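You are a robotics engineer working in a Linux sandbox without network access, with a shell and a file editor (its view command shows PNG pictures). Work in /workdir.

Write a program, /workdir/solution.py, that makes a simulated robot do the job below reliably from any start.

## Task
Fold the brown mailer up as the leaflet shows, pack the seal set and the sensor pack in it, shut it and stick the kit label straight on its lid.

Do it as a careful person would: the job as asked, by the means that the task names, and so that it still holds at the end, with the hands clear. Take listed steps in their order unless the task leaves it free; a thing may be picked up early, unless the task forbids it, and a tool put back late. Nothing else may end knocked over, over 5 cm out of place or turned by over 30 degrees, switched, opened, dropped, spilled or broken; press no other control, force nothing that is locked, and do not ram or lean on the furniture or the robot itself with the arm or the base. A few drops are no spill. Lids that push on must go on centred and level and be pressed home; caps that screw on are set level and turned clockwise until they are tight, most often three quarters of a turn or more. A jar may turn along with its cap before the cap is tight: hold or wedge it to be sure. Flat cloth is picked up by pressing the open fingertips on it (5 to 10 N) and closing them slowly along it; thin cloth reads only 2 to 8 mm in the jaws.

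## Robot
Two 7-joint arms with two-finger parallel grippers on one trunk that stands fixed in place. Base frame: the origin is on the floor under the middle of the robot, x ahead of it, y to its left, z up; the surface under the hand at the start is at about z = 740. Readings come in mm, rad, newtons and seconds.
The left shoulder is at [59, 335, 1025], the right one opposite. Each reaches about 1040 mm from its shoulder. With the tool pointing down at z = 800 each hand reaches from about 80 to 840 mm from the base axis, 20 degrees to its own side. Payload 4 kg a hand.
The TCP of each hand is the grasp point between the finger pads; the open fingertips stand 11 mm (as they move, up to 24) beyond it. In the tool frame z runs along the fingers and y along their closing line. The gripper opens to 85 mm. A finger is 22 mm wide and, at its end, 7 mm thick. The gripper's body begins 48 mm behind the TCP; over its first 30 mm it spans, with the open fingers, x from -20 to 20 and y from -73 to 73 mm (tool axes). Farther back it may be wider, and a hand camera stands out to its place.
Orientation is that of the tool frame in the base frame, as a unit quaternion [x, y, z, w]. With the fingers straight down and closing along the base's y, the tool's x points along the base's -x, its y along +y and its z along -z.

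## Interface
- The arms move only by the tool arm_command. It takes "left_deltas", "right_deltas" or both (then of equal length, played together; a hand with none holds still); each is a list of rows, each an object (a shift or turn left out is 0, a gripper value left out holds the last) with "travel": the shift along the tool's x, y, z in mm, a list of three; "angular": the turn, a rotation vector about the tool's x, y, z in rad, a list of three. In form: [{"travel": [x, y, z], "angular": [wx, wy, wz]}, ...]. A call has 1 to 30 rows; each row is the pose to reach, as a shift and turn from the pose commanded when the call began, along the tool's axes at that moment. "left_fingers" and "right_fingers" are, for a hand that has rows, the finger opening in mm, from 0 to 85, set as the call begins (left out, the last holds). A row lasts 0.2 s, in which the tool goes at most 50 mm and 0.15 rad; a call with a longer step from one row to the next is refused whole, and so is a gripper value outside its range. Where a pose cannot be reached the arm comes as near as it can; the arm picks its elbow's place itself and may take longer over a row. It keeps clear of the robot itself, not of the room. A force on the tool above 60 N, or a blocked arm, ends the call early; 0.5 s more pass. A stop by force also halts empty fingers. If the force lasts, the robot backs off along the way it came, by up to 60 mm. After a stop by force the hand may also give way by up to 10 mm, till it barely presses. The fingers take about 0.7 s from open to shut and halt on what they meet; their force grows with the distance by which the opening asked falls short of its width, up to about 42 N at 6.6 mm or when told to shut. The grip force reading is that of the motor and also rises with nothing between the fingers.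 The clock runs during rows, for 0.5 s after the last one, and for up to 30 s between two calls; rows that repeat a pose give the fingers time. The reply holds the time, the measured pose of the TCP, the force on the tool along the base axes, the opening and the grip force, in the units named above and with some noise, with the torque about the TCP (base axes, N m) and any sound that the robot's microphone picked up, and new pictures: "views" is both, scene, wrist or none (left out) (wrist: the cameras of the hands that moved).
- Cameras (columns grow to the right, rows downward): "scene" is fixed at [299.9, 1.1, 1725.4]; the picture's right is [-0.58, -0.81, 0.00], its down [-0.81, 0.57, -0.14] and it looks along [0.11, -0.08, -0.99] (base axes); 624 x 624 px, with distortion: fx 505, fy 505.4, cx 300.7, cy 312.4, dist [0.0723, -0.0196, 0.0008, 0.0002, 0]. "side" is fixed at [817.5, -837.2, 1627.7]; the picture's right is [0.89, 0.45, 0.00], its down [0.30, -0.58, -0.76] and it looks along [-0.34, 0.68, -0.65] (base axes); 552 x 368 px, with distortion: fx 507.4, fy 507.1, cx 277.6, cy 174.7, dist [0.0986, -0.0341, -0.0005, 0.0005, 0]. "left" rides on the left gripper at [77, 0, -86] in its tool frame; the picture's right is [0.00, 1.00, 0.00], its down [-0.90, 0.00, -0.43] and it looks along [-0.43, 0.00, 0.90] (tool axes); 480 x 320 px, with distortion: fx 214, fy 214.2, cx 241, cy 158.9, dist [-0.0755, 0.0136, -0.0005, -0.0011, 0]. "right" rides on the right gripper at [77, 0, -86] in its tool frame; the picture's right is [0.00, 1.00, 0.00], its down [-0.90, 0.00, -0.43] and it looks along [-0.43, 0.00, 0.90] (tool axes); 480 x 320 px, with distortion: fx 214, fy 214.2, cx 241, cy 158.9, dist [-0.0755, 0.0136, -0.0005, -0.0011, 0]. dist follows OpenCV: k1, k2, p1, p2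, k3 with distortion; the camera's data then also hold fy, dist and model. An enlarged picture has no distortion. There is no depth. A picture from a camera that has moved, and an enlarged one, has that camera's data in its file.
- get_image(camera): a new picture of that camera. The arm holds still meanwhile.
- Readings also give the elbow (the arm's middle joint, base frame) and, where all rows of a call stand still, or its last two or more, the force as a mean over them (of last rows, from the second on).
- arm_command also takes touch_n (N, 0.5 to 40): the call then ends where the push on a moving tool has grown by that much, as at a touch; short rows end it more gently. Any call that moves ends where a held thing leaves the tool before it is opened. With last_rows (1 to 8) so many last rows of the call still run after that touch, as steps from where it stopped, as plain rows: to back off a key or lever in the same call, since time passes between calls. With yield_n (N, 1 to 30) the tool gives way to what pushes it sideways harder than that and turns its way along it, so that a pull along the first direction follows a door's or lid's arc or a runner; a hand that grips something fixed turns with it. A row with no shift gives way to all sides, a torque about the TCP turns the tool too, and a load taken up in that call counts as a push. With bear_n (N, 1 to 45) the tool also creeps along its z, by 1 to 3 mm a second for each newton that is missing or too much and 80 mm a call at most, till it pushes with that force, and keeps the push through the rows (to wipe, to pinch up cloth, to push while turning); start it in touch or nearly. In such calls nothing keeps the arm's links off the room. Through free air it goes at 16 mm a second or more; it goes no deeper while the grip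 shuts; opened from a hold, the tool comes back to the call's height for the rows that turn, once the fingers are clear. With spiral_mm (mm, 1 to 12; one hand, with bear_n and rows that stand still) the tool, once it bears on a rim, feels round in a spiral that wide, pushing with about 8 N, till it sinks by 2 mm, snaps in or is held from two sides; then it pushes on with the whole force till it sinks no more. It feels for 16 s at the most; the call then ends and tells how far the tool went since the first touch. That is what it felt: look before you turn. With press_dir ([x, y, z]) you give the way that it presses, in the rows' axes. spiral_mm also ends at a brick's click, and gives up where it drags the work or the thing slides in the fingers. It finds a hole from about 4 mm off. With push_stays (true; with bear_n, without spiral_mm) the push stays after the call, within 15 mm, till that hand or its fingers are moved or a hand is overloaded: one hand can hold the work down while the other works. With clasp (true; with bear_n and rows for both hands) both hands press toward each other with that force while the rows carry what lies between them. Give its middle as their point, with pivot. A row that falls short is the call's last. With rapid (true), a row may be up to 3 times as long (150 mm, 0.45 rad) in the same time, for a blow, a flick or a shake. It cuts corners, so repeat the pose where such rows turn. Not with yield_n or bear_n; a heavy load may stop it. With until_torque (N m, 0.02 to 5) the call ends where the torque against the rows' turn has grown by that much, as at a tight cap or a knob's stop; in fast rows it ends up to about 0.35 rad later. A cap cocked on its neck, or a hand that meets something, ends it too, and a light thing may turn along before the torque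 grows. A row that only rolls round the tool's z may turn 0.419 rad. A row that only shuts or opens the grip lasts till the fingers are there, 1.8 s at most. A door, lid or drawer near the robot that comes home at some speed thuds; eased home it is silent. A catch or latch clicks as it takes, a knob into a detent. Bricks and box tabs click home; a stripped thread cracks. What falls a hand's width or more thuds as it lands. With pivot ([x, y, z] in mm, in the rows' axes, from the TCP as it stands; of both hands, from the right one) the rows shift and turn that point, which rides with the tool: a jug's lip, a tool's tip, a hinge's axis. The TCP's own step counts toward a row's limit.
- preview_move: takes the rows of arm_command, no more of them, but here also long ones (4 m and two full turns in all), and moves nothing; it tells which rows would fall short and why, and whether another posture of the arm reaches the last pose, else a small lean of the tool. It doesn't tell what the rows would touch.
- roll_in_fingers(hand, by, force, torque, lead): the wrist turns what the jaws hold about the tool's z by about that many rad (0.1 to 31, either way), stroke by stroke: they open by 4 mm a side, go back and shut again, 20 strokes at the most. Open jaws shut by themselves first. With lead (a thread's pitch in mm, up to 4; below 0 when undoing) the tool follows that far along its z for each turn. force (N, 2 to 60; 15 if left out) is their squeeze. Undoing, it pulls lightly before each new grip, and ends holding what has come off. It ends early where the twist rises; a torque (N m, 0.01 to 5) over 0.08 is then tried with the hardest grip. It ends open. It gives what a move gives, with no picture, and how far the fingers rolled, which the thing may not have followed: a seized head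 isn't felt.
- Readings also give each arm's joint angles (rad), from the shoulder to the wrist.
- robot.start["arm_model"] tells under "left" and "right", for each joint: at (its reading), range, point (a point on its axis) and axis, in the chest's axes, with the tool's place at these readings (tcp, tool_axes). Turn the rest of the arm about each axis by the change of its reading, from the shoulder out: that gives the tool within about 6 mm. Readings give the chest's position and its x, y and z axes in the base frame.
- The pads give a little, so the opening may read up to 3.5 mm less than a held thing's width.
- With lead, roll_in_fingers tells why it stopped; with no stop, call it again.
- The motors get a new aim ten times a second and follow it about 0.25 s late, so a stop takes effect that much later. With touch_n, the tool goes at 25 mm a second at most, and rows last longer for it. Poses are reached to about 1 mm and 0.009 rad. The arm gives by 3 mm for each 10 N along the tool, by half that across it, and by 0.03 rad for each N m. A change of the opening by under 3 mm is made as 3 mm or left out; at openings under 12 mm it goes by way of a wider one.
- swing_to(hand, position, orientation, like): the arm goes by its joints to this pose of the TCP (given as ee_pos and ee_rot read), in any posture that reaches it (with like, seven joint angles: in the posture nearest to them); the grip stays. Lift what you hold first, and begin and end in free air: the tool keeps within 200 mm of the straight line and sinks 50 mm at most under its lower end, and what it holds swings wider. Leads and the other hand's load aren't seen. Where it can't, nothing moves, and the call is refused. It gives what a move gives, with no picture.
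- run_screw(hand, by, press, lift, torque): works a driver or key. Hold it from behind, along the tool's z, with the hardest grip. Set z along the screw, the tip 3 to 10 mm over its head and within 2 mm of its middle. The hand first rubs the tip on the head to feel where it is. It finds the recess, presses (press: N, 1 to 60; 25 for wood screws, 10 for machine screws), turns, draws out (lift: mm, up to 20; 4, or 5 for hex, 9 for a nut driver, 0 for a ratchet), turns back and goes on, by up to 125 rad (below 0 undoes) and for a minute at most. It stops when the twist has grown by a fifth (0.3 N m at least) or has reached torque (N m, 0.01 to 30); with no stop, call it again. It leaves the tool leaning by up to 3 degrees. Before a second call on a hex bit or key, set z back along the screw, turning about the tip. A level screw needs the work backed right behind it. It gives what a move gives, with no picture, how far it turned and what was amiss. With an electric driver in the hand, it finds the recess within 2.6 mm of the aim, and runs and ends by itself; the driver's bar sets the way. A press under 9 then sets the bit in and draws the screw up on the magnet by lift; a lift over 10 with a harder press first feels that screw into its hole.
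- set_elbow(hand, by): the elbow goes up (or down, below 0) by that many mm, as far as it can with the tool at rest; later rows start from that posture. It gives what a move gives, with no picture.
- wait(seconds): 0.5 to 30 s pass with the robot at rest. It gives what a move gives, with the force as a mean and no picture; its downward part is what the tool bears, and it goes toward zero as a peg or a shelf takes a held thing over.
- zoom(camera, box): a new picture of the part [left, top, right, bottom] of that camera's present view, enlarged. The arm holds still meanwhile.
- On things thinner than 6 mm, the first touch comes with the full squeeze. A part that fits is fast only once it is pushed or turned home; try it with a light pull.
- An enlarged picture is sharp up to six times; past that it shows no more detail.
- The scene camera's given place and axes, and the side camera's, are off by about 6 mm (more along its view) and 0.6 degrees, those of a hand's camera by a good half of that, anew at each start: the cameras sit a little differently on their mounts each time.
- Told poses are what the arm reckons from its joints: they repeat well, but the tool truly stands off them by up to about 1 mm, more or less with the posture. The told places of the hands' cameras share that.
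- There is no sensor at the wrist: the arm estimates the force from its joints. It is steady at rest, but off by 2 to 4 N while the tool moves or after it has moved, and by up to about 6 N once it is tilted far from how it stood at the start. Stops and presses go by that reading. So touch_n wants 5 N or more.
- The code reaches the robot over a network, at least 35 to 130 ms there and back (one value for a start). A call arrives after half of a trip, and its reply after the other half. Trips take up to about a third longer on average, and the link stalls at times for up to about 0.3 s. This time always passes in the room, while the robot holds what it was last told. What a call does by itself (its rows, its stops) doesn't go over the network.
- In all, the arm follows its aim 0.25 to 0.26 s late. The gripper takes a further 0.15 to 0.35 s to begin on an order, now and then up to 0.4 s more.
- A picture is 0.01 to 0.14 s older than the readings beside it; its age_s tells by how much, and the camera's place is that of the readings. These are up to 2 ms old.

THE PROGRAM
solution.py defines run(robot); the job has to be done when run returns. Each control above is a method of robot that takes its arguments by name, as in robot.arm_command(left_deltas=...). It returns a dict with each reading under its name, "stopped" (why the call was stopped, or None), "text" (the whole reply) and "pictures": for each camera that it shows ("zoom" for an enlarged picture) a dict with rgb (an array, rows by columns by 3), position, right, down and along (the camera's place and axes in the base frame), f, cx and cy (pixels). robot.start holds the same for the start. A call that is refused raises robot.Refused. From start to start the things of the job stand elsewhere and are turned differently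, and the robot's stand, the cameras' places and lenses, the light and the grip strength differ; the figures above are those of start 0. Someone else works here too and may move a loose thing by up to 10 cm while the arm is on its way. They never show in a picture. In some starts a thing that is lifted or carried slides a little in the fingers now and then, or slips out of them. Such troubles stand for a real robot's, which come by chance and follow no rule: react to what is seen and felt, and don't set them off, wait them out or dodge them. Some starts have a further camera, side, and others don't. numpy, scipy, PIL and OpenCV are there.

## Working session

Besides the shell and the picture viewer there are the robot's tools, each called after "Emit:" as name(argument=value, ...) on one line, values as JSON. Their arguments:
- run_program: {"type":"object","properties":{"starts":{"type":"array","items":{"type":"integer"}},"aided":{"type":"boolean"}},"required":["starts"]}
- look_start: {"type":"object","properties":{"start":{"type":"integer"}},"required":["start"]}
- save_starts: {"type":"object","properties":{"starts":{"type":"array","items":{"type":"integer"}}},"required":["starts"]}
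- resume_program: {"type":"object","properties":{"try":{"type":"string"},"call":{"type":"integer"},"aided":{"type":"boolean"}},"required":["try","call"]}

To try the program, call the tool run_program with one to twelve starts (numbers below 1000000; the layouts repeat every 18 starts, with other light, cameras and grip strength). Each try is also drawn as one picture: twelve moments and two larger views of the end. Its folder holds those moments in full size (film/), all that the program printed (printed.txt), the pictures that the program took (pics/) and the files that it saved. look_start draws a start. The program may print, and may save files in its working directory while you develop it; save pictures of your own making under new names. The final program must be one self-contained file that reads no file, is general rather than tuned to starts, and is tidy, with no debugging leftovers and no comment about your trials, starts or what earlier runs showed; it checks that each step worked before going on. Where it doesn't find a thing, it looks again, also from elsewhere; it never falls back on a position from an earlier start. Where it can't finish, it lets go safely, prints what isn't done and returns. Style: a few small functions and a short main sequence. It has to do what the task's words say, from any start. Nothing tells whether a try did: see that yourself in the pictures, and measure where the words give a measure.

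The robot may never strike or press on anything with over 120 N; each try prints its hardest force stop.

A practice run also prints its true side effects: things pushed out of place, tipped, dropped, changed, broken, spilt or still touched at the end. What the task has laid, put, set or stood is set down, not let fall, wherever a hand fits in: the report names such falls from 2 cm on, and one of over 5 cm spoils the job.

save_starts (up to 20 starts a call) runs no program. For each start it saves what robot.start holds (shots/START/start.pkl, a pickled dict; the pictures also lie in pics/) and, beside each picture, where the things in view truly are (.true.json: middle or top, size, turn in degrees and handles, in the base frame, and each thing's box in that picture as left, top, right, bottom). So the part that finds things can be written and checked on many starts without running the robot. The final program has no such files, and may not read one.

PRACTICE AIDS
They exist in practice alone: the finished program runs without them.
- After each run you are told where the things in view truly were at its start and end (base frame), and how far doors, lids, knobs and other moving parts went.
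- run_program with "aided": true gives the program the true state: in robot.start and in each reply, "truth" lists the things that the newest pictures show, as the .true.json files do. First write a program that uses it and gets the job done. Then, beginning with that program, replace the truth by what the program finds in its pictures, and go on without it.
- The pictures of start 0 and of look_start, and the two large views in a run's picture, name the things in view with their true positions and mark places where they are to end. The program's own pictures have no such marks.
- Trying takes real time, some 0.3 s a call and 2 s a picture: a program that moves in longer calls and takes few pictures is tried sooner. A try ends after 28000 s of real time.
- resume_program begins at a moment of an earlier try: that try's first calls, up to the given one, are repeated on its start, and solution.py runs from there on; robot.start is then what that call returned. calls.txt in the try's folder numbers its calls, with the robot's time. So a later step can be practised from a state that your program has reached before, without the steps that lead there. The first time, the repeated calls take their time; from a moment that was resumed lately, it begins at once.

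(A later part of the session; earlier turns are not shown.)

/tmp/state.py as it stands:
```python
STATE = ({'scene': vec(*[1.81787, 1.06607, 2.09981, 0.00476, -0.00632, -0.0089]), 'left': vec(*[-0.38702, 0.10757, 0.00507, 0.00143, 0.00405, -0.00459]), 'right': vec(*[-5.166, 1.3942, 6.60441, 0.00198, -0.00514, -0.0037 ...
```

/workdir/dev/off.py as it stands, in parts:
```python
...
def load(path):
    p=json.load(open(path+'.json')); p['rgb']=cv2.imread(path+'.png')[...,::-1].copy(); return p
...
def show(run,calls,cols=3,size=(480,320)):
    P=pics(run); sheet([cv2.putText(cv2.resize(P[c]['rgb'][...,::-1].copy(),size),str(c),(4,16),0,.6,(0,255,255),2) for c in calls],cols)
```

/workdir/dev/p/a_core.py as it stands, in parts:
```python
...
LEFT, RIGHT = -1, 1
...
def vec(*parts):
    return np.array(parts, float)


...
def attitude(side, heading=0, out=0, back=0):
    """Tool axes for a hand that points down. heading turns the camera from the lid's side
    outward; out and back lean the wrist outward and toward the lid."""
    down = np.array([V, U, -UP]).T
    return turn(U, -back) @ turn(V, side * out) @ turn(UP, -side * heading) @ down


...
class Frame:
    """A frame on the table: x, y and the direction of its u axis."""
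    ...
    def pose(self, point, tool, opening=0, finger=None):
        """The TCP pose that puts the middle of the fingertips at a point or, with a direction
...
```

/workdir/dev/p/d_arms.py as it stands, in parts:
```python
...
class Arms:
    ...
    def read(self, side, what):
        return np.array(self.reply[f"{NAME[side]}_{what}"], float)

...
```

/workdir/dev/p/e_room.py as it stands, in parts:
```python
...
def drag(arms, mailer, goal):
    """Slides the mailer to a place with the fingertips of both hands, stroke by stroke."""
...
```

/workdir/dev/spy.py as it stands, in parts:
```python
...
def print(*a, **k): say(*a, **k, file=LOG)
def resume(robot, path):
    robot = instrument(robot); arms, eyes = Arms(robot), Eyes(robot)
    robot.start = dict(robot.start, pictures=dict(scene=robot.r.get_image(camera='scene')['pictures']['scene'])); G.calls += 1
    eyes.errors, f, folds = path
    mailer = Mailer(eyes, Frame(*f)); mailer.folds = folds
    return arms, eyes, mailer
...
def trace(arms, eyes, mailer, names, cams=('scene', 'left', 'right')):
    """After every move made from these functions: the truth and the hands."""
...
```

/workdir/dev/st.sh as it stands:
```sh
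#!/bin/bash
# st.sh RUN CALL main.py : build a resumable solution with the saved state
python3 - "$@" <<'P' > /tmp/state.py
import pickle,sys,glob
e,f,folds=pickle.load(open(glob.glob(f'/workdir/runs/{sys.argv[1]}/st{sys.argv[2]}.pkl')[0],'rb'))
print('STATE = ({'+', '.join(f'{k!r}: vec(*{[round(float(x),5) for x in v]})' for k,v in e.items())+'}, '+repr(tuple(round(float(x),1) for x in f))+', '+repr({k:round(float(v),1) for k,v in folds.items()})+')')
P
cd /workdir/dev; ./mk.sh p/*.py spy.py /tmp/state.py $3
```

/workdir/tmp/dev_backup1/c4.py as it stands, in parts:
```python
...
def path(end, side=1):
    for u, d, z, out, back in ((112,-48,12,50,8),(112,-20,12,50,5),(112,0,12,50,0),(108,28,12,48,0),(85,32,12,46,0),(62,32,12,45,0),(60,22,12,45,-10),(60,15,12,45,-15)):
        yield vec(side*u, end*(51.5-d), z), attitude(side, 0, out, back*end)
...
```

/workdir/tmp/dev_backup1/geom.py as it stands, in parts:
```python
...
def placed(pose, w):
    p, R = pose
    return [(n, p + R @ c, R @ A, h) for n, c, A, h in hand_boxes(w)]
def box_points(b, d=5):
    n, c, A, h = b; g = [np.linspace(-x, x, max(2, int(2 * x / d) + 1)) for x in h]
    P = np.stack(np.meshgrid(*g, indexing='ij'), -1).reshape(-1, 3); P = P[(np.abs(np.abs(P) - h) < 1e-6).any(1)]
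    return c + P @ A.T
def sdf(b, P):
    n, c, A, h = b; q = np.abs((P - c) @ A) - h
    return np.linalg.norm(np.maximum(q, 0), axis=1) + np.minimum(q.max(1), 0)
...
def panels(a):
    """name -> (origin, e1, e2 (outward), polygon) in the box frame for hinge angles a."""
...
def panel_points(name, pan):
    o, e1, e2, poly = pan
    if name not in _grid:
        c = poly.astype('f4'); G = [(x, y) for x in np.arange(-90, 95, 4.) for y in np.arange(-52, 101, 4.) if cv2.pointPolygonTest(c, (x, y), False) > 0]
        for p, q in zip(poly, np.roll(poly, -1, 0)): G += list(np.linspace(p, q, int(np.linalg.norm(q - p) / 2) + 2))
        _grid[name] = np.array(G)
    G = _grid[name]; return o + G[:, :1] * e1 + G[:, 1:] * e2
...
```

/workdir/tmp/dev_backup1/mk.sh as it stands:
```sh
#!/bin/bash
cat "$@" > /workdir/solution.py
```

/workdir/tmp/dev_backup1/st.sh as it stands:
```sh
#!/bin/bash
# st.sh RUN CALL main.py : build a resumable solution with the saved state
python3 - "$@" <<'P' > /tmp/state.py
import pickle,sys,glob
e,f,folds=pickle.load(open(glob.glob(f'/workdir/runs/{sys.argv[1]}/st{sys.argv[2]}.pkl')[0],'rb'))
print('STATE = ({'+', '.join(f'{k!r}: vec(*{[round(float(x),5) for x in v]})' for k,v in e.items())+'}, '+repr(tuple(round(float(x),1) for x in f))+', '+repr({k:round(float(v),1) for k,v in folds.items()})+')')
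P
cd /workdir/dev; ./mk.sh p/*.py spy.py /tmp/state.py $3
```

```bash
cd /workdir/dev; cat > /tmp/sq.py <<'P'
import sys; sys.path.insert(0,'/workdir/dev')
import geom as GE
exec(open('/workdir/dev/off.py').read())
L=Frame(0,0,0); L.origin=vec(0,0,0)
def gap(point,tool,ang,names):
    H=GE.placed(L.pose(point,tool),0); best=(99,)
    for name,pan in GE.panels(ang).items():
        if name in names:
            P=GE.panel_points(name,pan); best=min(best,min((round(float(GE.sdf(b,P).min())-1.4,1),b[0],name) for b in H))
    return best
for out,back,u,z in ((40,10,68,42),(50,10,72,42),(55,10,72,42),(60,10,72,42),(55,15,72,42),(60,15,74,40),(65,10,74,40),(55,20,72,40)):
    tool=attitude(LEFT,0,out,back); res=[]
    for B in (55,62,70,80):
        ang=dict(B=B,lid=5,lbe=85,lfe=77,F=65)
        g=min(gap(vec(-uu,106,zz),tool,ang,('lW','lid')) for uu,zz in ((170,110),(150,85),(130,60),(110,54),(90,48),(u,z)))
        # pushing: wall follows the finger
        p=[]
        for v in np.arange(106,69,-4):
            b=max(B,np.degrees(np.arctan2(z+4,v-12-51.5))); p.append(gap(vec(-u,v,z),tool,dict(ang,B=b),('lW','lid')))
        res.append(f'B{B}: in {g[0]} {g[1]}/{g[2]} push {min(p)[0]} {min(p)[1]}/{min(p)[2]}')
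    H=GE.placed(L.pose(vec(-u,106,z),tool),0); Q=np.vstack([GE.box_points(b,12) for b in H])
    print((out,back,u,z),*res,f'low {Q[:,2].min():.0f} far {(Q[:,1]-Q[:,2]*0.5).max():.0f}',sep=' | ')
P
python3 /tmp/sq.py
```

```text
(40, 10, 68, 42) | B55: in -14.3 palm/lW push -14.4 palm/lW | B62: in -7.7 palm/lW push -14.4 palm/lW | B70: in 6.6 backbox/lW push -11.7 palm/lW | B80: in 5.9 backbox/lW push -5.6 inner/lW | low 36 far 159
(50, 10, 72, 42) | B55: in -7.9 palm/lW push -8.0 palm/lW | B62: in -4.8 coupler/lW push -8.0 palm/lW | B70: in 9.0 palm2/lW push -8.0 palm/lW | B80: in 18.5 backbox/lW push -5.1 inner/lW | low 35 far 164
(55, 10, 72, 42) | B55: in -7.4 coupler/lW push -7.4 coupler/lW | B62: in -4.2 coupler/lW push -7.4 coupler/lW | B70: in 9.9 palm2/lW push -7.4 coupler/lW | B80: in 25.1 backbox/lW push -5.6 inner/lW | low 34 far 168
(60, 10, 72, 42) | B55: in -7.4 coupler/lW push -7.4 coupler/lW | B62: in -3.6 coupler/lW push -7.4 coupler/lW | B70: in 11.9 inner/lW push -7.4 inner/lW | B80: in 27.0 inner/lW push -5.7 inner/lW | low 29 far 171
(55, 15, 72, 42) | B55: in -7.3 coupler/lW push -7.4 follower/lW | B62: in 0.5 inner/lW push -7.3 coupler/lW | B70: in 14.7 inner/lW push -7.0 inner/lW | B80: in 25.2 backbox/lW push -3.4 inner/lW | low 33 far 176
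(60, 15, 74, 40) | B55: in -7.3 coupler/lW push -7.4 inner/lW | B62: in 1.5 inner/lW push -7.3 coupler/lW | B70: in 14.7 inner/lW push -5.6 inner/lW | B80: in 29.6 inner/lW push -3.3 inner/lW | low 26 far 179
(65, 10, 74, 40) | B55: in -7.1 coupler/lW push -7.4 coupler/lW | B62: in -2.5 coupler/lW push -7.3 coupler/lW | B70: in 12.8 inner/lW push -7.1 coupler/lW | B80: in 27.4 inner/lW push -0.5 inner/lW | low 18 far 175
(55, 20, 72, 40) | B55: in -7.0 inner/lW push -7.4 coupler/lW | B62: in 3.9 inner/lW push -7.4 inner/lW | B70: in 17.3 inner/lW push -4.9 inner/lW | B80: in 26.8 backbox/lW push -1.1 inner/lW | low 31 far 185
```

```bash
cd /workdir/dev; python3 - <<'P'
import pickle,glob,os
for r in ('066_start35','066_start23','066_start24'):
  print(r)
  for c in sorted(int(os.path.basename(f)[2:-4]) for f in glob.glob(f'/workdir/runs/{r}/st*.pkl')):
    e,f,folds=pickle.load(open(f'/workdir/runs/{r}/st{c}.pkl','rb'))
    if 'lid' in folds: print(f"{c}:{folds['front']:.0f}/{folds['back']:.0f}/{folds['lid']:.0f}",end=' ')
  print()
P
```

```text
066_start35
116:78/85/4 117:78/86/2 119:78/86/2 125:78/82/1 127:79/81/2 134:84/78/2 136:85/78/1 143:87/73/4 145:88/72/-5 151:86/75/-17 153:86/76/-18 156:86/76/-18 160:79/76/-18 171:71/72/-20 172:70/72/-19 174:72/72/-19 177:69/73/-20 181:68/73/-19 192:64/67/-18 193:63/67/-19 195:63/67/-19 198:64/67/-18 202:63/68/-17 213:81/70/-22 214:81/70/-20 216:81/69/-18 219:81/68/-17 223:82/70/-19 234:82/71/-22 235:82/71/-21 237:82/71/-21 240:82/71/-21 244:82/71/-21 255:82/71/-22 256:82/71/-21 258:82/71/-21 261:83/72/-22 265:83/75/-21 276:82/75/-22 277:82/75/-21 279:82/75/-21 283:83/75/-22 300:90/75/-24 351:90/86/0 352:86/84/2 354:86/83/2 358:86/89/-4 375:89/92/-9 412:90/86/1 413:87/88/-3 420:83/89/-5 430:82/89/-5 437:82/89/-5 442:82/89/-5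 452:83/89/-5 459:82/89/-6 465:82/89/-5 495:89/88/-7 497:87/88/-14 527:89/87/-15 529:87/89/-20 556:89/90/-24 558:88/90/-23 585:90/89/-23 587:88/90/-23 614:89/89/-23 
066_start23
125:78/85/13 126:78/82/14 128:78/82/14 131:78/82/14 135:69/82/15 146:66/74/22 147:65/71/22 149:66/70/21 152:66/71/15 156:68/74/8 167:66/72/8 168:66/72/7 170:66/72/7 173:66/72/8 177:66/71/13 188:82/82/7 189:82/82/7 191:81/82/6 195:82/80/7 212:89/79/7 243:88/89/-3 244:87/89/-2 246:87/89/-3 250:89/89/-2 267:88/89/-2 289:90/90/-3 290:92/90/-3 300:94/89/-2 307:95/90/-2 312:97/90/-3 322:89/87/-0 329:91/89/-2 335:92/90/-3 359:90/91/2 360:91/90/1 379:89/91/90 385:89/91/90 396:91/87/90 401:91/90/90 415:89/91/90 423:89/91/90 439:89/91/90 
066_start24
164:79/85/9 165:79/85/7 167:79/85/6 173:78/84/6 175:78/84/7 178:78/84/6 182:76/84/7 193:72/87/2 194:72/84/6 196:72/81/9 199:73/78/14 210:73/72/16 211:73/72/6 213:73/72/6 216:73/72/6 220:69/72/7 231:64/73/6 232:64/73/6 234:65/73/6 237:65/73/6 241:65/73/8 252:82/82/4 253:82/82/6 255:82/82/5 259:84/80/5 276:88/80/5 307:88/89/-3 308:89/89/-2 310:89/89/-2 314:88/89/-1 331:89/89/-2 355:90/90/-5 356:87/90/-3 366:87/90/-3 373:86/90/-3 378:85/90/-3 388:85/90/-3 395:85/90/-3 401:85/90/-3 425:91/92/-0 426:92/92/2 445:89/90/90 451:89/90/90 462:91/92/90 467:88/91/90 481:89/90/90 489:89/90/90 505:90/90/90 
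```

```bash
cd /workdir/dev; awk '$1>=116 && $1<=156' ../runs/066_start35/joints.txt | sed -E 's/(-?[0-9]\.[0-9]{2} ){7}//g' | cut -c1-200; python3 - <<'P'
import pickle,glob,os
r='066_start35'
for c in (116,117,119,125,127,134,136,143,145,151,153):
    print(c, [round(x) for x in pickle.load(open(f'/workdir/runs/{r}/st{c}.pkl','rb'))[1]])
P
cat > /tmp/l.py <<'P'
exec(open('/workdir/dev/off.py').read())
show('066_start35',[117,119,125,127,134,136,143,145,151],3,(480,480))
P
python3 /tmp/l.py
```

```text
118 drag:611 l [308. 246. 795.] F[ 1. -1.  0.] w0 | r [316.   0. 794.] F[-1. -0. -1.] w0 |
120 drag:614 l [429. 355. 770.] F[0. 0. 1.] w0 | r [427. 108. 770.] F[-0. -1. -1.] w0 |
121 drag:616 l [429. 354. 890.] F[1. 0. 0.] w0 | r [426. 108. 891.] F[-1.  1. -1.] w0 |
122 relax:479 l [440. 398. 963.] F[-0. -1.  1.] w0 | r [ 440. -138.  963.] F[-0.  0. -1.] w0 |
123 relax:482 l [440. 398. 962.] F[1. 0. 2.] w0 | r [ 440. -138.  963.] F[-1.  0. -1.] w0 |
124 relax:482 l [440. 398. 962.] F[1. 0. 2.] w0 | r [ 440. -138.  963.] F[-1. -1. -2.] w0 |
126 drag:611 l [409. 340. 795.] F[ 1. -1.  2.] w0 | r [412.  94. 795.] F[-0. -1. -0.] w0 |
128 drag:614 l [404. 332. 770.] F[-1.  2. -0.] w0 | r [403.  84. 770.] F[-0. -2. -2.] w0 |
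129 drag:616 l [404. 332. 890.] F[0. 2. 1.] w0 | r [402.  85. 890.] F[ 0. -2. -1.] w0 |
130 relax:479 l [440. 398. 963.] F[0. 0. 0.] w0 | r [ 440. -138.  963.] F[-0.  0. -2.] w0 |
131 relax:482 l [440. 399. 963.] F[1. 0. 1.] w0 | r [ 440. -138.  963.] F[-0.  0. -2.] w0 |
132 relax:482 l [440. 399. 963.] F[0. 0. 0.] w0 | r [ 439. -139.  962.] F[-1. -1. -1.] w0 |
135 drag:611 l [458. 330. 795.] F[-0.  0.  1.] w0 | r [457.  84. 795.] F[-1. -1. -0.] w0 |
137 drag:614 l [391. 334. 770.] F[ 0.  1. -0.] w0 | r [392.  87. 770.] F[-0. -2. -1.] w0 |
138 drag:616 l [391. 335. 890.] F[-1.  1. -0.] w0 | r [392.  87. 890.] F[-0. -3. -1.] w0 |
139 relax:479 l [440. 398. 963.] F[0. 0. 1.] w0 | r [ 440. -138.  963.] F[-1. -1. -1.] w0 |
140 relax:482 l [440. 398. 962.] F[-0. -0.  1.] w0 | r [ 440. -138.  962.] F[-0. -2. -1.] w0 |
141 relax:482 l [440. 398. 962.] F[-0. -0.  0.] w0 | r [ 440. -139.  963.] F[-0. -1. -1.] w0 |
144 drag:611 l [463. 335. 795.] F[0. 0. 0.] w0 | r [451.  90. 796.] F[-1. -1. -1.] w0 |
146 drag:614 l [391. 333. 770.] F[-0. -0. -0.] w0 | r [394.  86. 770.] F[-1. -1. -1.] w0 |
147 drag:616 l [390. 333. 890.] F[-1. -0.  0.] w0 | r [394.  85. 890.] F[-1. -1. -1.] w0 |
148 relax:479 l [440. 398. 963.] F[ 0. -0.  1.] w0 | r [ 440. -139.  963.] F[-1. -1. -1.] w0 |
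149 relax:482 l [440. 398. 963.] F[ 0. -0.  1.] w0 | r [ 440. -138.  963.] F[-1. -1. -1.] w0 |
150 relax:482 l [440. 398. 963.] F[1. 0. 2.] w0 | r [ 440. -139.  963.] F[-1. -1. -1.] w0 |
152 hold_down:692 l [404. 383. 787.] F[ 0. -0.  0.] w75 | r [ 440. -139.  963.] F[-1. -1. -1.] w0 |
154 hold_down:694 l [405. 384. 761.] F[ 0. -1.  1.] w75 | r [ 440. -139.  963.] F[-1. -1. -1.] w0 |
155 hold_down:695 l [406. 383. 756.] F[-1. -2. 27.] w83 | r [ 440. -139.  963.] F[-1. -1. -1.] w0 |
116 [312, 124, 272]
117 [313, 124, 272]
119 [312, 124, 272]
125 [410, 217, 271]
127 [410, 217, 270]
134 [458, 207, 269]
136 [458, 207, 269]
143 [456, 212, 267]
145 [456, 212, 267]
151 [406, 211, 270]
153 [406, 211, 270]
```

View /workdir/tmp/a.png

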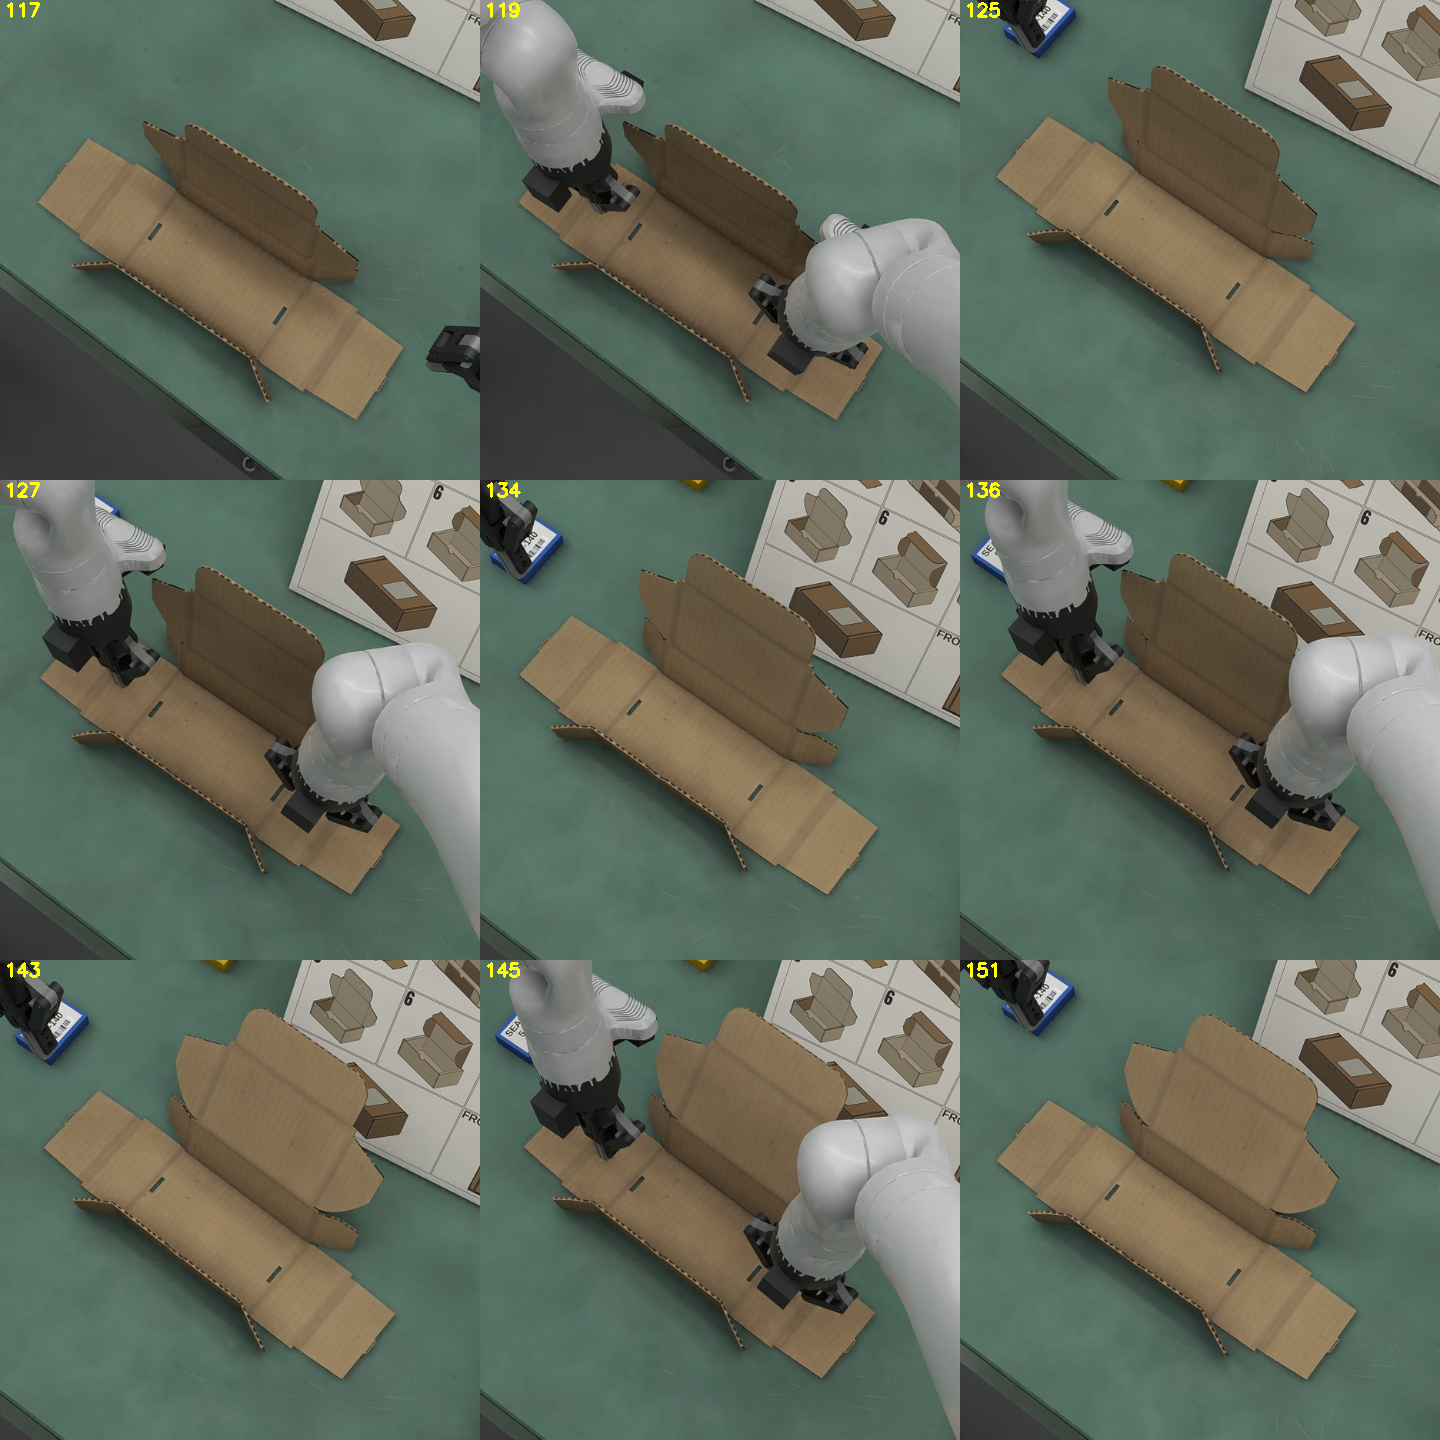

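```bash
cd /workdir/dev; awk '$1>=118 && $1<=150' ../runs/066_start35/joints.txt | cut -c1-200; sed -n '118,150p' ../runs/066_start35/calls.txt | tr '\n' ';'
```

```text
118 drag:611 l [308. 246. 795.] -0.06 0.45 -0.27 2.46 -0.09 0.21 -0.13 F[ 1. -1.  0.] w0 | r [316.   0. 794.] 0.68 0.60 -0.21 2.04 0.06 0.41 -0.87 F[-1. -0. -1.] w0 |
120 drag:614 l [429. 355. 770.] -0.38 0.66 -0.27 2.08 0.05 0.45 0.13 F[0. 0. 1.] w0 | r [427. 108. 770.] 0.73 0.87 -0.16 1.50 0.05 0.68 -0.87 F[-0. -1. -1.] w0 |
121 drag:616 l [429. 354. 890.] -0.43 0.40 -0.33 1.97 -0.02 0.82 0.15 F[1. 0. 0.] w0 | r [426. 108. 891.] 0.72 0.69 -0.17 1.40 0.03 0.96 -0.87 F[-1.  1. -1.] w0 |
122 relax:479 l [440. 398. 963.] -0.53 0.32 -0.32 1.78 -0.04 1.09 0.26 F[-0. -1.  1.] w0 | r [ 440. -138.  963.] 0.20 0.34 -0.23 1.76 -0.06 1.00 -0.39 F[-0.  0. -1.] w0 |
123 relax:482 l [440. 398. 962.] -0.49 0.37 -0.08 1.75 -0.31 1.19 0.56 F[1. 0. 2.] w0 | r [ 440. -138.  963.] 0.20 0.34 -0.23 1.75 -0.06 1.00 -0.39 F[-1.  0. -1.] w0 |
124 relax:482 l [440. 398. 962.] -0.49 0.37 -0.08 1.75 -0.31 1.19 0.56 F[1. 0. 2.] w0 | r [ 440. -138.  963.] -0.01 0.33 -0.29 1.83 -0.30 0.93 -0.09 F[-1. -1. -2.] w0 |
126 drag:611 l [409. 340. 795.] -0.23 0.55 -0.10 2.15 -0.19 0.47 0.30 F[ 1. -1.  2.] w0 | r [412.  94. 795.] 0.73 0.79 -0.15 1.57 0.02 0.68 -0.83 F[-0. -1. -0.] w0 |
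128 drag:614 l [404. 332. 770.] -0.22 0.61 -0.12 2.18 -0.20 0.38 0.31 F[-1.  2. -0.] w0 | r [403.  84. 770.] 0.74 0.81 -0.14 1.64 0.01 0.59 -0.84 F[-0. -2. -2.] w0 |
129 drag:616 l [404. 332. 890.] -0.20 0.32 -0.08 2.07 -0.16 0.78 0.24 F[0. 2. 1.] w0 | r [402.  85. 890.] 0.73 0.62 -0.15 1.54 -0.01 0.87 -0.85 F[ 0. -2. -1.] w0 |
130 relax:479 l [440. 398. 963.] -0.31 0.30 -0.03 1.80 -0.14 1.09 0.35 F[0. 0. 0.] w0 | r [ 440. -138.  963.] 0.25 0.33 -0.15 1.76 -0.10 1.00 -0.35 F[-0.  0. -2.] w0 |
131 relax:482 l [440. 399. 963.] -0.47 0.37 -0.05 1.76 -0.33 1.19 0.57 F[1. 0. 1.] w0 | r [ 440. -138.  963.] 0.26 0.33 -0.15 1.76 -0.10 1.00 -0.35 F[-0.  0. -2.] w0 |
132 relax:482 l [440. 399. 963.] -0.47 0.37 -0.05 1.76 -0.33 1.19 0.57 F[0. 0. 0.] w0 | r [ 439. -139.  962.] 0.01 0.32 -0.26 1.84 -0.33 0.92 -0.07 F[-1. -1. -1.] w0 |
135 drag:611 l [458. 330. 795.] -0.16 0.61 -0.07 2.00 -0.19 0.56 0.28 F[-0.  0.  1.] w0 | r [457.  84. 795.] 0.67 0.83 -0.14 1.48 0.00 0.74 -0.77 F[-1. -1. -0.] w0 |
137 drag:614 l [391. 334. 770.] -0.25 0.60 -0.13 2.22 -0.22 0.35 0.34 F[ 0.  1. -0.] w0 | r [392.  87. 770.] 0.76 0.80 -0.13 1.66 -0.01 0.58 -0.84 F[-0. -2. -1.] w0 |
138 drag:616 l [391. 335. 890.] -0.22 0.29 -0.08 2.10 -0.17 0.77 0.26 F[-1.  1. -0.] w0 | r [392.  87. 890.] 0.75 0.61 -0.14 1.56 -0.02 0.87 -0.85 F[-0. -3. -1.] w0 |
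139 relax:479 l [440. 398. 963.] -0.32 0.30 -0.04 1.80 -0.14 1.09 0.35 F[0. 0. 1.] w0 | r [ 440. -138.  963.] 0.26 0.33 -0.14 1.76 -0.11 1.00 -0.34 F[-1. -1. -1.] w0 |
140 relax:482 l [440. 398. 962.] -0.47 0.37 -0.06 1.76 -0.32 1.18 0.56 F[-0. -0.  1.] w0 | r [ 440. -138.  962.] 0.27 0.33 -0.13 1.76 -0.11 1.00 -0.34 F[-0. -2. -1.] w0 |
141 relax:482 l [440. 398. 962.] -0.47 0.37 -0.06 1.76 -0.32 1.18 0.56 F[-0. -0.  0.] w0 | r [ 440. -139.  963.] -0.01 0.32 -0.30 1.84 -0.30 0.92 -0.09 F[-0. -1. -1.] w0 |
144 drag:611 l [463. 335. 795.] -0.17 0.62 -0.07 1.97 -0.17 0.58 0.31 F[0. 0. 0.] w0 | r [451.  90. 796.] 0.69 0.83 -0.13 1.48 -0.00 0.73 -0.82 F[-1. -1. -1.] w0 |
146 drag:614 l [391. 333. 770.] -0.23 0.59 -0.12 2.23 -0.22 0.34 0.33 F[-0. -0. -0.] w0 | r [394.  86. 770.] 0.75 0.81 -0.13 1.65 0.00 0.59 -0.83 F[-1. -1. -1.] w0 |
147 drag:616 l [390. 333. 890.] -0.20 0.29 -0.07 2.11 -0.17 0.76 0.24 F[-1. -0.  0.] w0 | r [394.  85. 890.] 0.75 0.61 -0.14 1.55 -0.01 0.88 -0.84 F[-1. -1. -1.] w0 |
148 relax:479 l [440. 398. 963.] -0.30 0.30 -0.02 1.80 -0.14 1.09 0.34 F[ 0. -0.  1.] w0 | r [ 440. -139.  963.] 0.26 0.33 -0.14 1.75 -0.10 1.01 -0.33 F[-1. -1. -1.] w0 |
149 relax:482 l [440. 398. 963.] -0.46 0.36 -0.04 1.76 -0.33 1.19 0.57 F[ 0. -0.  1.] w0 | r [ 440. -138.  963.] 0.26 0.33 -0.14 1.75 -0.10 1.01 -0.33 F[-1. -1. -1.] w0 |
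150 relax:482 l [440. 398. 963.] -0.46 0.37 -0.04 1.76 -0.33 1.19 0.57 F[1. 0. 2.] w0 | r [ 440. -139.  963.] -0.00 0.32 -0.29 1.84 -0.30 0.92 -0.09 F[-1. -1. -1.] w0 |
118 236.8 s arm_command;119 236.9 s zoom;120 243.7 s arm_command;121 245.3 s arm_command;122 247.5 s arm_command;123 249.1 s swing_to;124 250.8 s swing_to;125 250.9 s zoom;126 254.1 s arm_command;127 254.2 s zoom;128 259.2 s arm_command;129 260.6 s arm_command;130 262.8 s arm_command;131 264.2 s swing_to;132 265.8 s swing_to;133 265.9 s zoom;134 266.2 s zoom;135 269.2 s arm_command;136 269.3 s zoom;137 274.3 s arm_command;138 275.7 s arm_command;139 277.8 s arm_command;140 279.2 s swing_to;141 280.8 s swing_to;142 280.9 s zoom;143 281.3 s zoom;144 284.4 s arm_command;145 284.5 s zoom;146 289.7 s arm_command;147 291.1 s arm_command;148 293.1 s arm_command;149 294.5 s swing_to;150 296.0 s swing_to;
```

```bash
cd /workdir/dev; cat > t2.py <<'P'
def run(robot):
    arms, eyes, mailer = resume(robot, STATE)
    trace(arms, eyes, mailer, ('drag','follow','rise','relax'), ['scene','right','left'])
    print(drag(arms, mailer, Frame(405,210)))
    say(open('log.txt').read())
P
./st.sh 066_start35 125 t2.py
```

```text
(no output)
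```

Emit:
resume_program(try="066_start35", call=134, aided=true)

```text
start 35: the program ran to its end; ended at 301 s after 43 calls; force stops 0; side effects: none; picture: runs/069_start35/film.png
truly, at the start (base frame, mm): brown mailer middle [333.0, 135.0, 741.0], turned -114.0 degrees; seal set middle [328.0, 446.0, 748.0], turned 61.0 degrees; brown mailer inside top [337.0, 134.0, 743.0], turned -114.0 degrees; sensor pack middle [561.0, 332.0, 748.0], turned -119.0 degrees; kit label middle [390.0, -220.0, 815.0], turned -72.0 degrees; brown mailer right lid wing middle [440.0, -18.0, 741.0], turned to 0.0 degrees (shut 90.0, open 0.0); label dispenser middle [471.0, -194.0, 797.0], turned -72.0 degrees; brown mailer right back ear middle [362.0, 6.0, 741.0], turned to 0.0 degrees (shut 90.0, open 0.0); brown mailer lid middle [478.0, 72.0, 741.0], turned to -0.0 degrees (shut 90.0, open 0.0); brown mailer tuck flap middle [547.0, 42.0, 741.0], turned to -0.0 degrees (shut 90.0, open 0.0); brown mailer back wall middle [407.0, 103.0, 741.0], turned to -0.0 degrees (shut 90.0, open 0.0); brown mailer right outer wall middle [286.0, 28.0, 741.0], turned to -0.0 degrees (shut 90.0, open 0.0); brown mailer right wall top middle [274.0, -1.0, 741.0], turned to -0.0 degrees (shut 90.0, open 0.0); brown mailer right inner wall middle [261.0, -29.0, 741.0], turned to -0.0 degrees (shut 90.0, open 0.0); brown mailer left lid wing middle [518.0, 161.0, 741.0], turned to 0.0 degrees (shut 90.0, open 0.0); leaflet middle [737.0, 74.0, 873.0], turned -83.0 degrees
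truly, at the end (base frame, mm): brown mailer middle [406.0, 211.0, 742.0], turned -90.0 degrees; seal set middle [541.0, 507.0, 748.0], turned 0.0 degrees; brown mailer inside top [410.0, 211.0, 743.0], turned -90.0 degrees; sensor pack middle [761.0, 418.0, 748.0], turned -180.0 degrees; kit label middle [390.0, -220.0, 815.0], turned -72.0 degrees; brown mailer left lid wing middle [494.0, 309.0, 840.0], turned to 0.5 degrees (shut 90.0, open 0.0); label dispenser middle [471.0, -194.0, 797.0], turned -72.0 degrees; brown mailer left back ear middle [472.0, 316.0, 766.0], turned to -27.7 degrees (shut 90.0, open 0.0); brown mailer tuck flap middle [533.0, 212.0, 904.0], turned to 1.2 degrees (shut 90.0, open 0.0); brown mailer left inner wall middle [404.0, 391.0, 742.0], turned to -0.1 degrees (shut 90.0, open 0.0); brown mailer left wall top middle [405.0, 360.0, 742.0], turned to 0.8 degrees (shut 90.0, open 0.0); brown mailer lid middle [494.0, 211.0, 840.0], turned to -20.8 degrees (shut 90.0, open 0.0); brown mailer left outer wall middle [405.0, 328.0, 741.0], turned to 0.0 degrees (shut 90.0, open 0.0); brown mailer left front ear middle [338.0, 315.0, 766.0], turned to -29.7 degrees (shut 90.0, open 0.0); brown mailer back wall middle [463.0, 211.0, 770.0], turned to 79.0 degrees (shut 90.0, open 0.0); brown mailer right inner wall middle [407.0, 31.0, 742.0], turned to 0.5 degrees (shut 90.0, open 0.0)
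truly, parts that move: brown mailer right lid wing turns from 90 (shut) to 0 (open) degrees: 0 at the start, -0.2 to 0.1 on the way, 0.1 at the end; brown mailer right back ear turns from 90 (shut) to 0 (open) degrees: 0 at the start, -50.6 to 0.3 on the way, -27.8 at the end; brown mailer lid turns from 90 (shut) to 0 (open) degrees: -0 at the start, -20.8 to 42.2 on the way, -20.8 at the end; brown mailer tuck flap turns from 90 (shut) to 0 (open) degrees: -0 at the start, -0 to 4.6 on the way, 1.2 at the end; brown mailer back wall turns from 90 (shut) to 0 (open) degrees: -0 at the start, -1.3 to 157.4 on the way, 79 at the end; brown mailer right outer wall turns from 90 (shut) to 0 (open) degrees: -0 at the start, -1.2 to 0.3 on the way, -0 at the end; brown mailer right wall top turns from 90 (shut) to 0 (open) degrees: -0 at the start, -0.8 to 0.5 on the way, 0.4 at the end; brown mailer right inner wall turns from 90 (shut) to 0 (open) degrees: -0 at the start, -0 to 1.3 on the way, 0.5 at the end
  follo:610 (459,208,-90) [-118.8   -1.    30.9] F[0. 0. 0.] w0 lfe=-30 rfe=-30 lbe=-28 rbe=-28
  follo:610 (401,211,-84) [-120.1    3.6    5.6] F[0. 1. 0.] w0 lfe=-30 rfe=-30 lbe=-28 rbe=-28
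  rise:468 (399,211,-82) [-119.3    8.7  126.3] F[-1.  0.  0.] w0 lid=-21 lfe=-30 rfe=-30 lbe=-28 rbe=-28
  relax:479 (399,211,-82) [-175.9   65.7  199.5] F[ 1. -0.  0.] w0 B=83 lid=-21 lfe=-30 lbe=-28
  follo:610 (399,211,-82) [-119.5   -0.8   31. ] F[ 1. -0.  1.] w0 lfe=-30 rfe=-30 lbe=-28 rbe=-28
  follo:610 (406,211,-90) [-119.1    6.     6.3] F[0. 1. 0.] w0 lfe=-30 rfe=-30 lbe=-28 rbe=-28
  rise:468 (406,211,-90) [-118.7    5.9  126.6] F[-0. -1.  0.] w0 lid=-21 lfe=-30 rfe=-30 lbe=-28 rbe=-28
  relax:479 (406,211,-90) [-183.8   35.   199. ] F[ 1. -1.  1.] w0 B=79 lid=-21 lfe=-30 lbe=-28
True
```

```bash
cd /workdir/dev; ls ../runs/069_start35/pics/*.png | sed 's/.*\///' | tr '\n' ' '; python3 - <<'P'
import cv2,glob,numpy as np
F=sorted(glob.glob('/workdir/runs/069_start35/pics/*.png'))
F=[f for f in F if 'zoom' not in f and '/000' not in f][:10]
print(F)
ims=[cv2.resize(cv2.imread(f),(600,480)) for f in F[1:10]]
cv2.imwrite('/workdir/tmp/a.png',np.vstack([np.hstack(ims[k:k+3]) for k in (0,3,6)]))
P
```

```text
164_zoom.png 165_scene.png 166_zoom.png 167_zoom.png 169_scene.png 170_right.png 171_left.png 172_zoom.png 174_scene.png 175_right.png 176_left.png 178_scene.png 179_right.png 180_left.png 182_scene.png 183_right.png 184_left.png 187_zoom.png 189_scene.png 190_right.png 191_left.png 192_zoom.png 194_scene.png 195_right.png 196_left.png 198_scene.png 199_right.png 200_left.png 202_scene.png 203_right.png 204_left.png 207_zoom.png ['/workdir/runs/069_start35/pics/165_scene.png', '/workdir/runs/069_start35/pics/169_scene.png', '/workdir/runs/069_start35/pics/170_right.png', '/workdir/runs/069_start35/pics/171_left.png', '/workdir/runs/069_start35/pics/174_scene.png', '/workdir/runs/069_start35/pics/175_right.png', '/workdir/runs/069_start35/pics/176_left.png',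 '/workdir/runs/069_start35/pics/178_scene.png', '/workdir/runs/069_start35/pics/179_right.png', '/workdir/runs/069_start35/pics/180_left.png']
```

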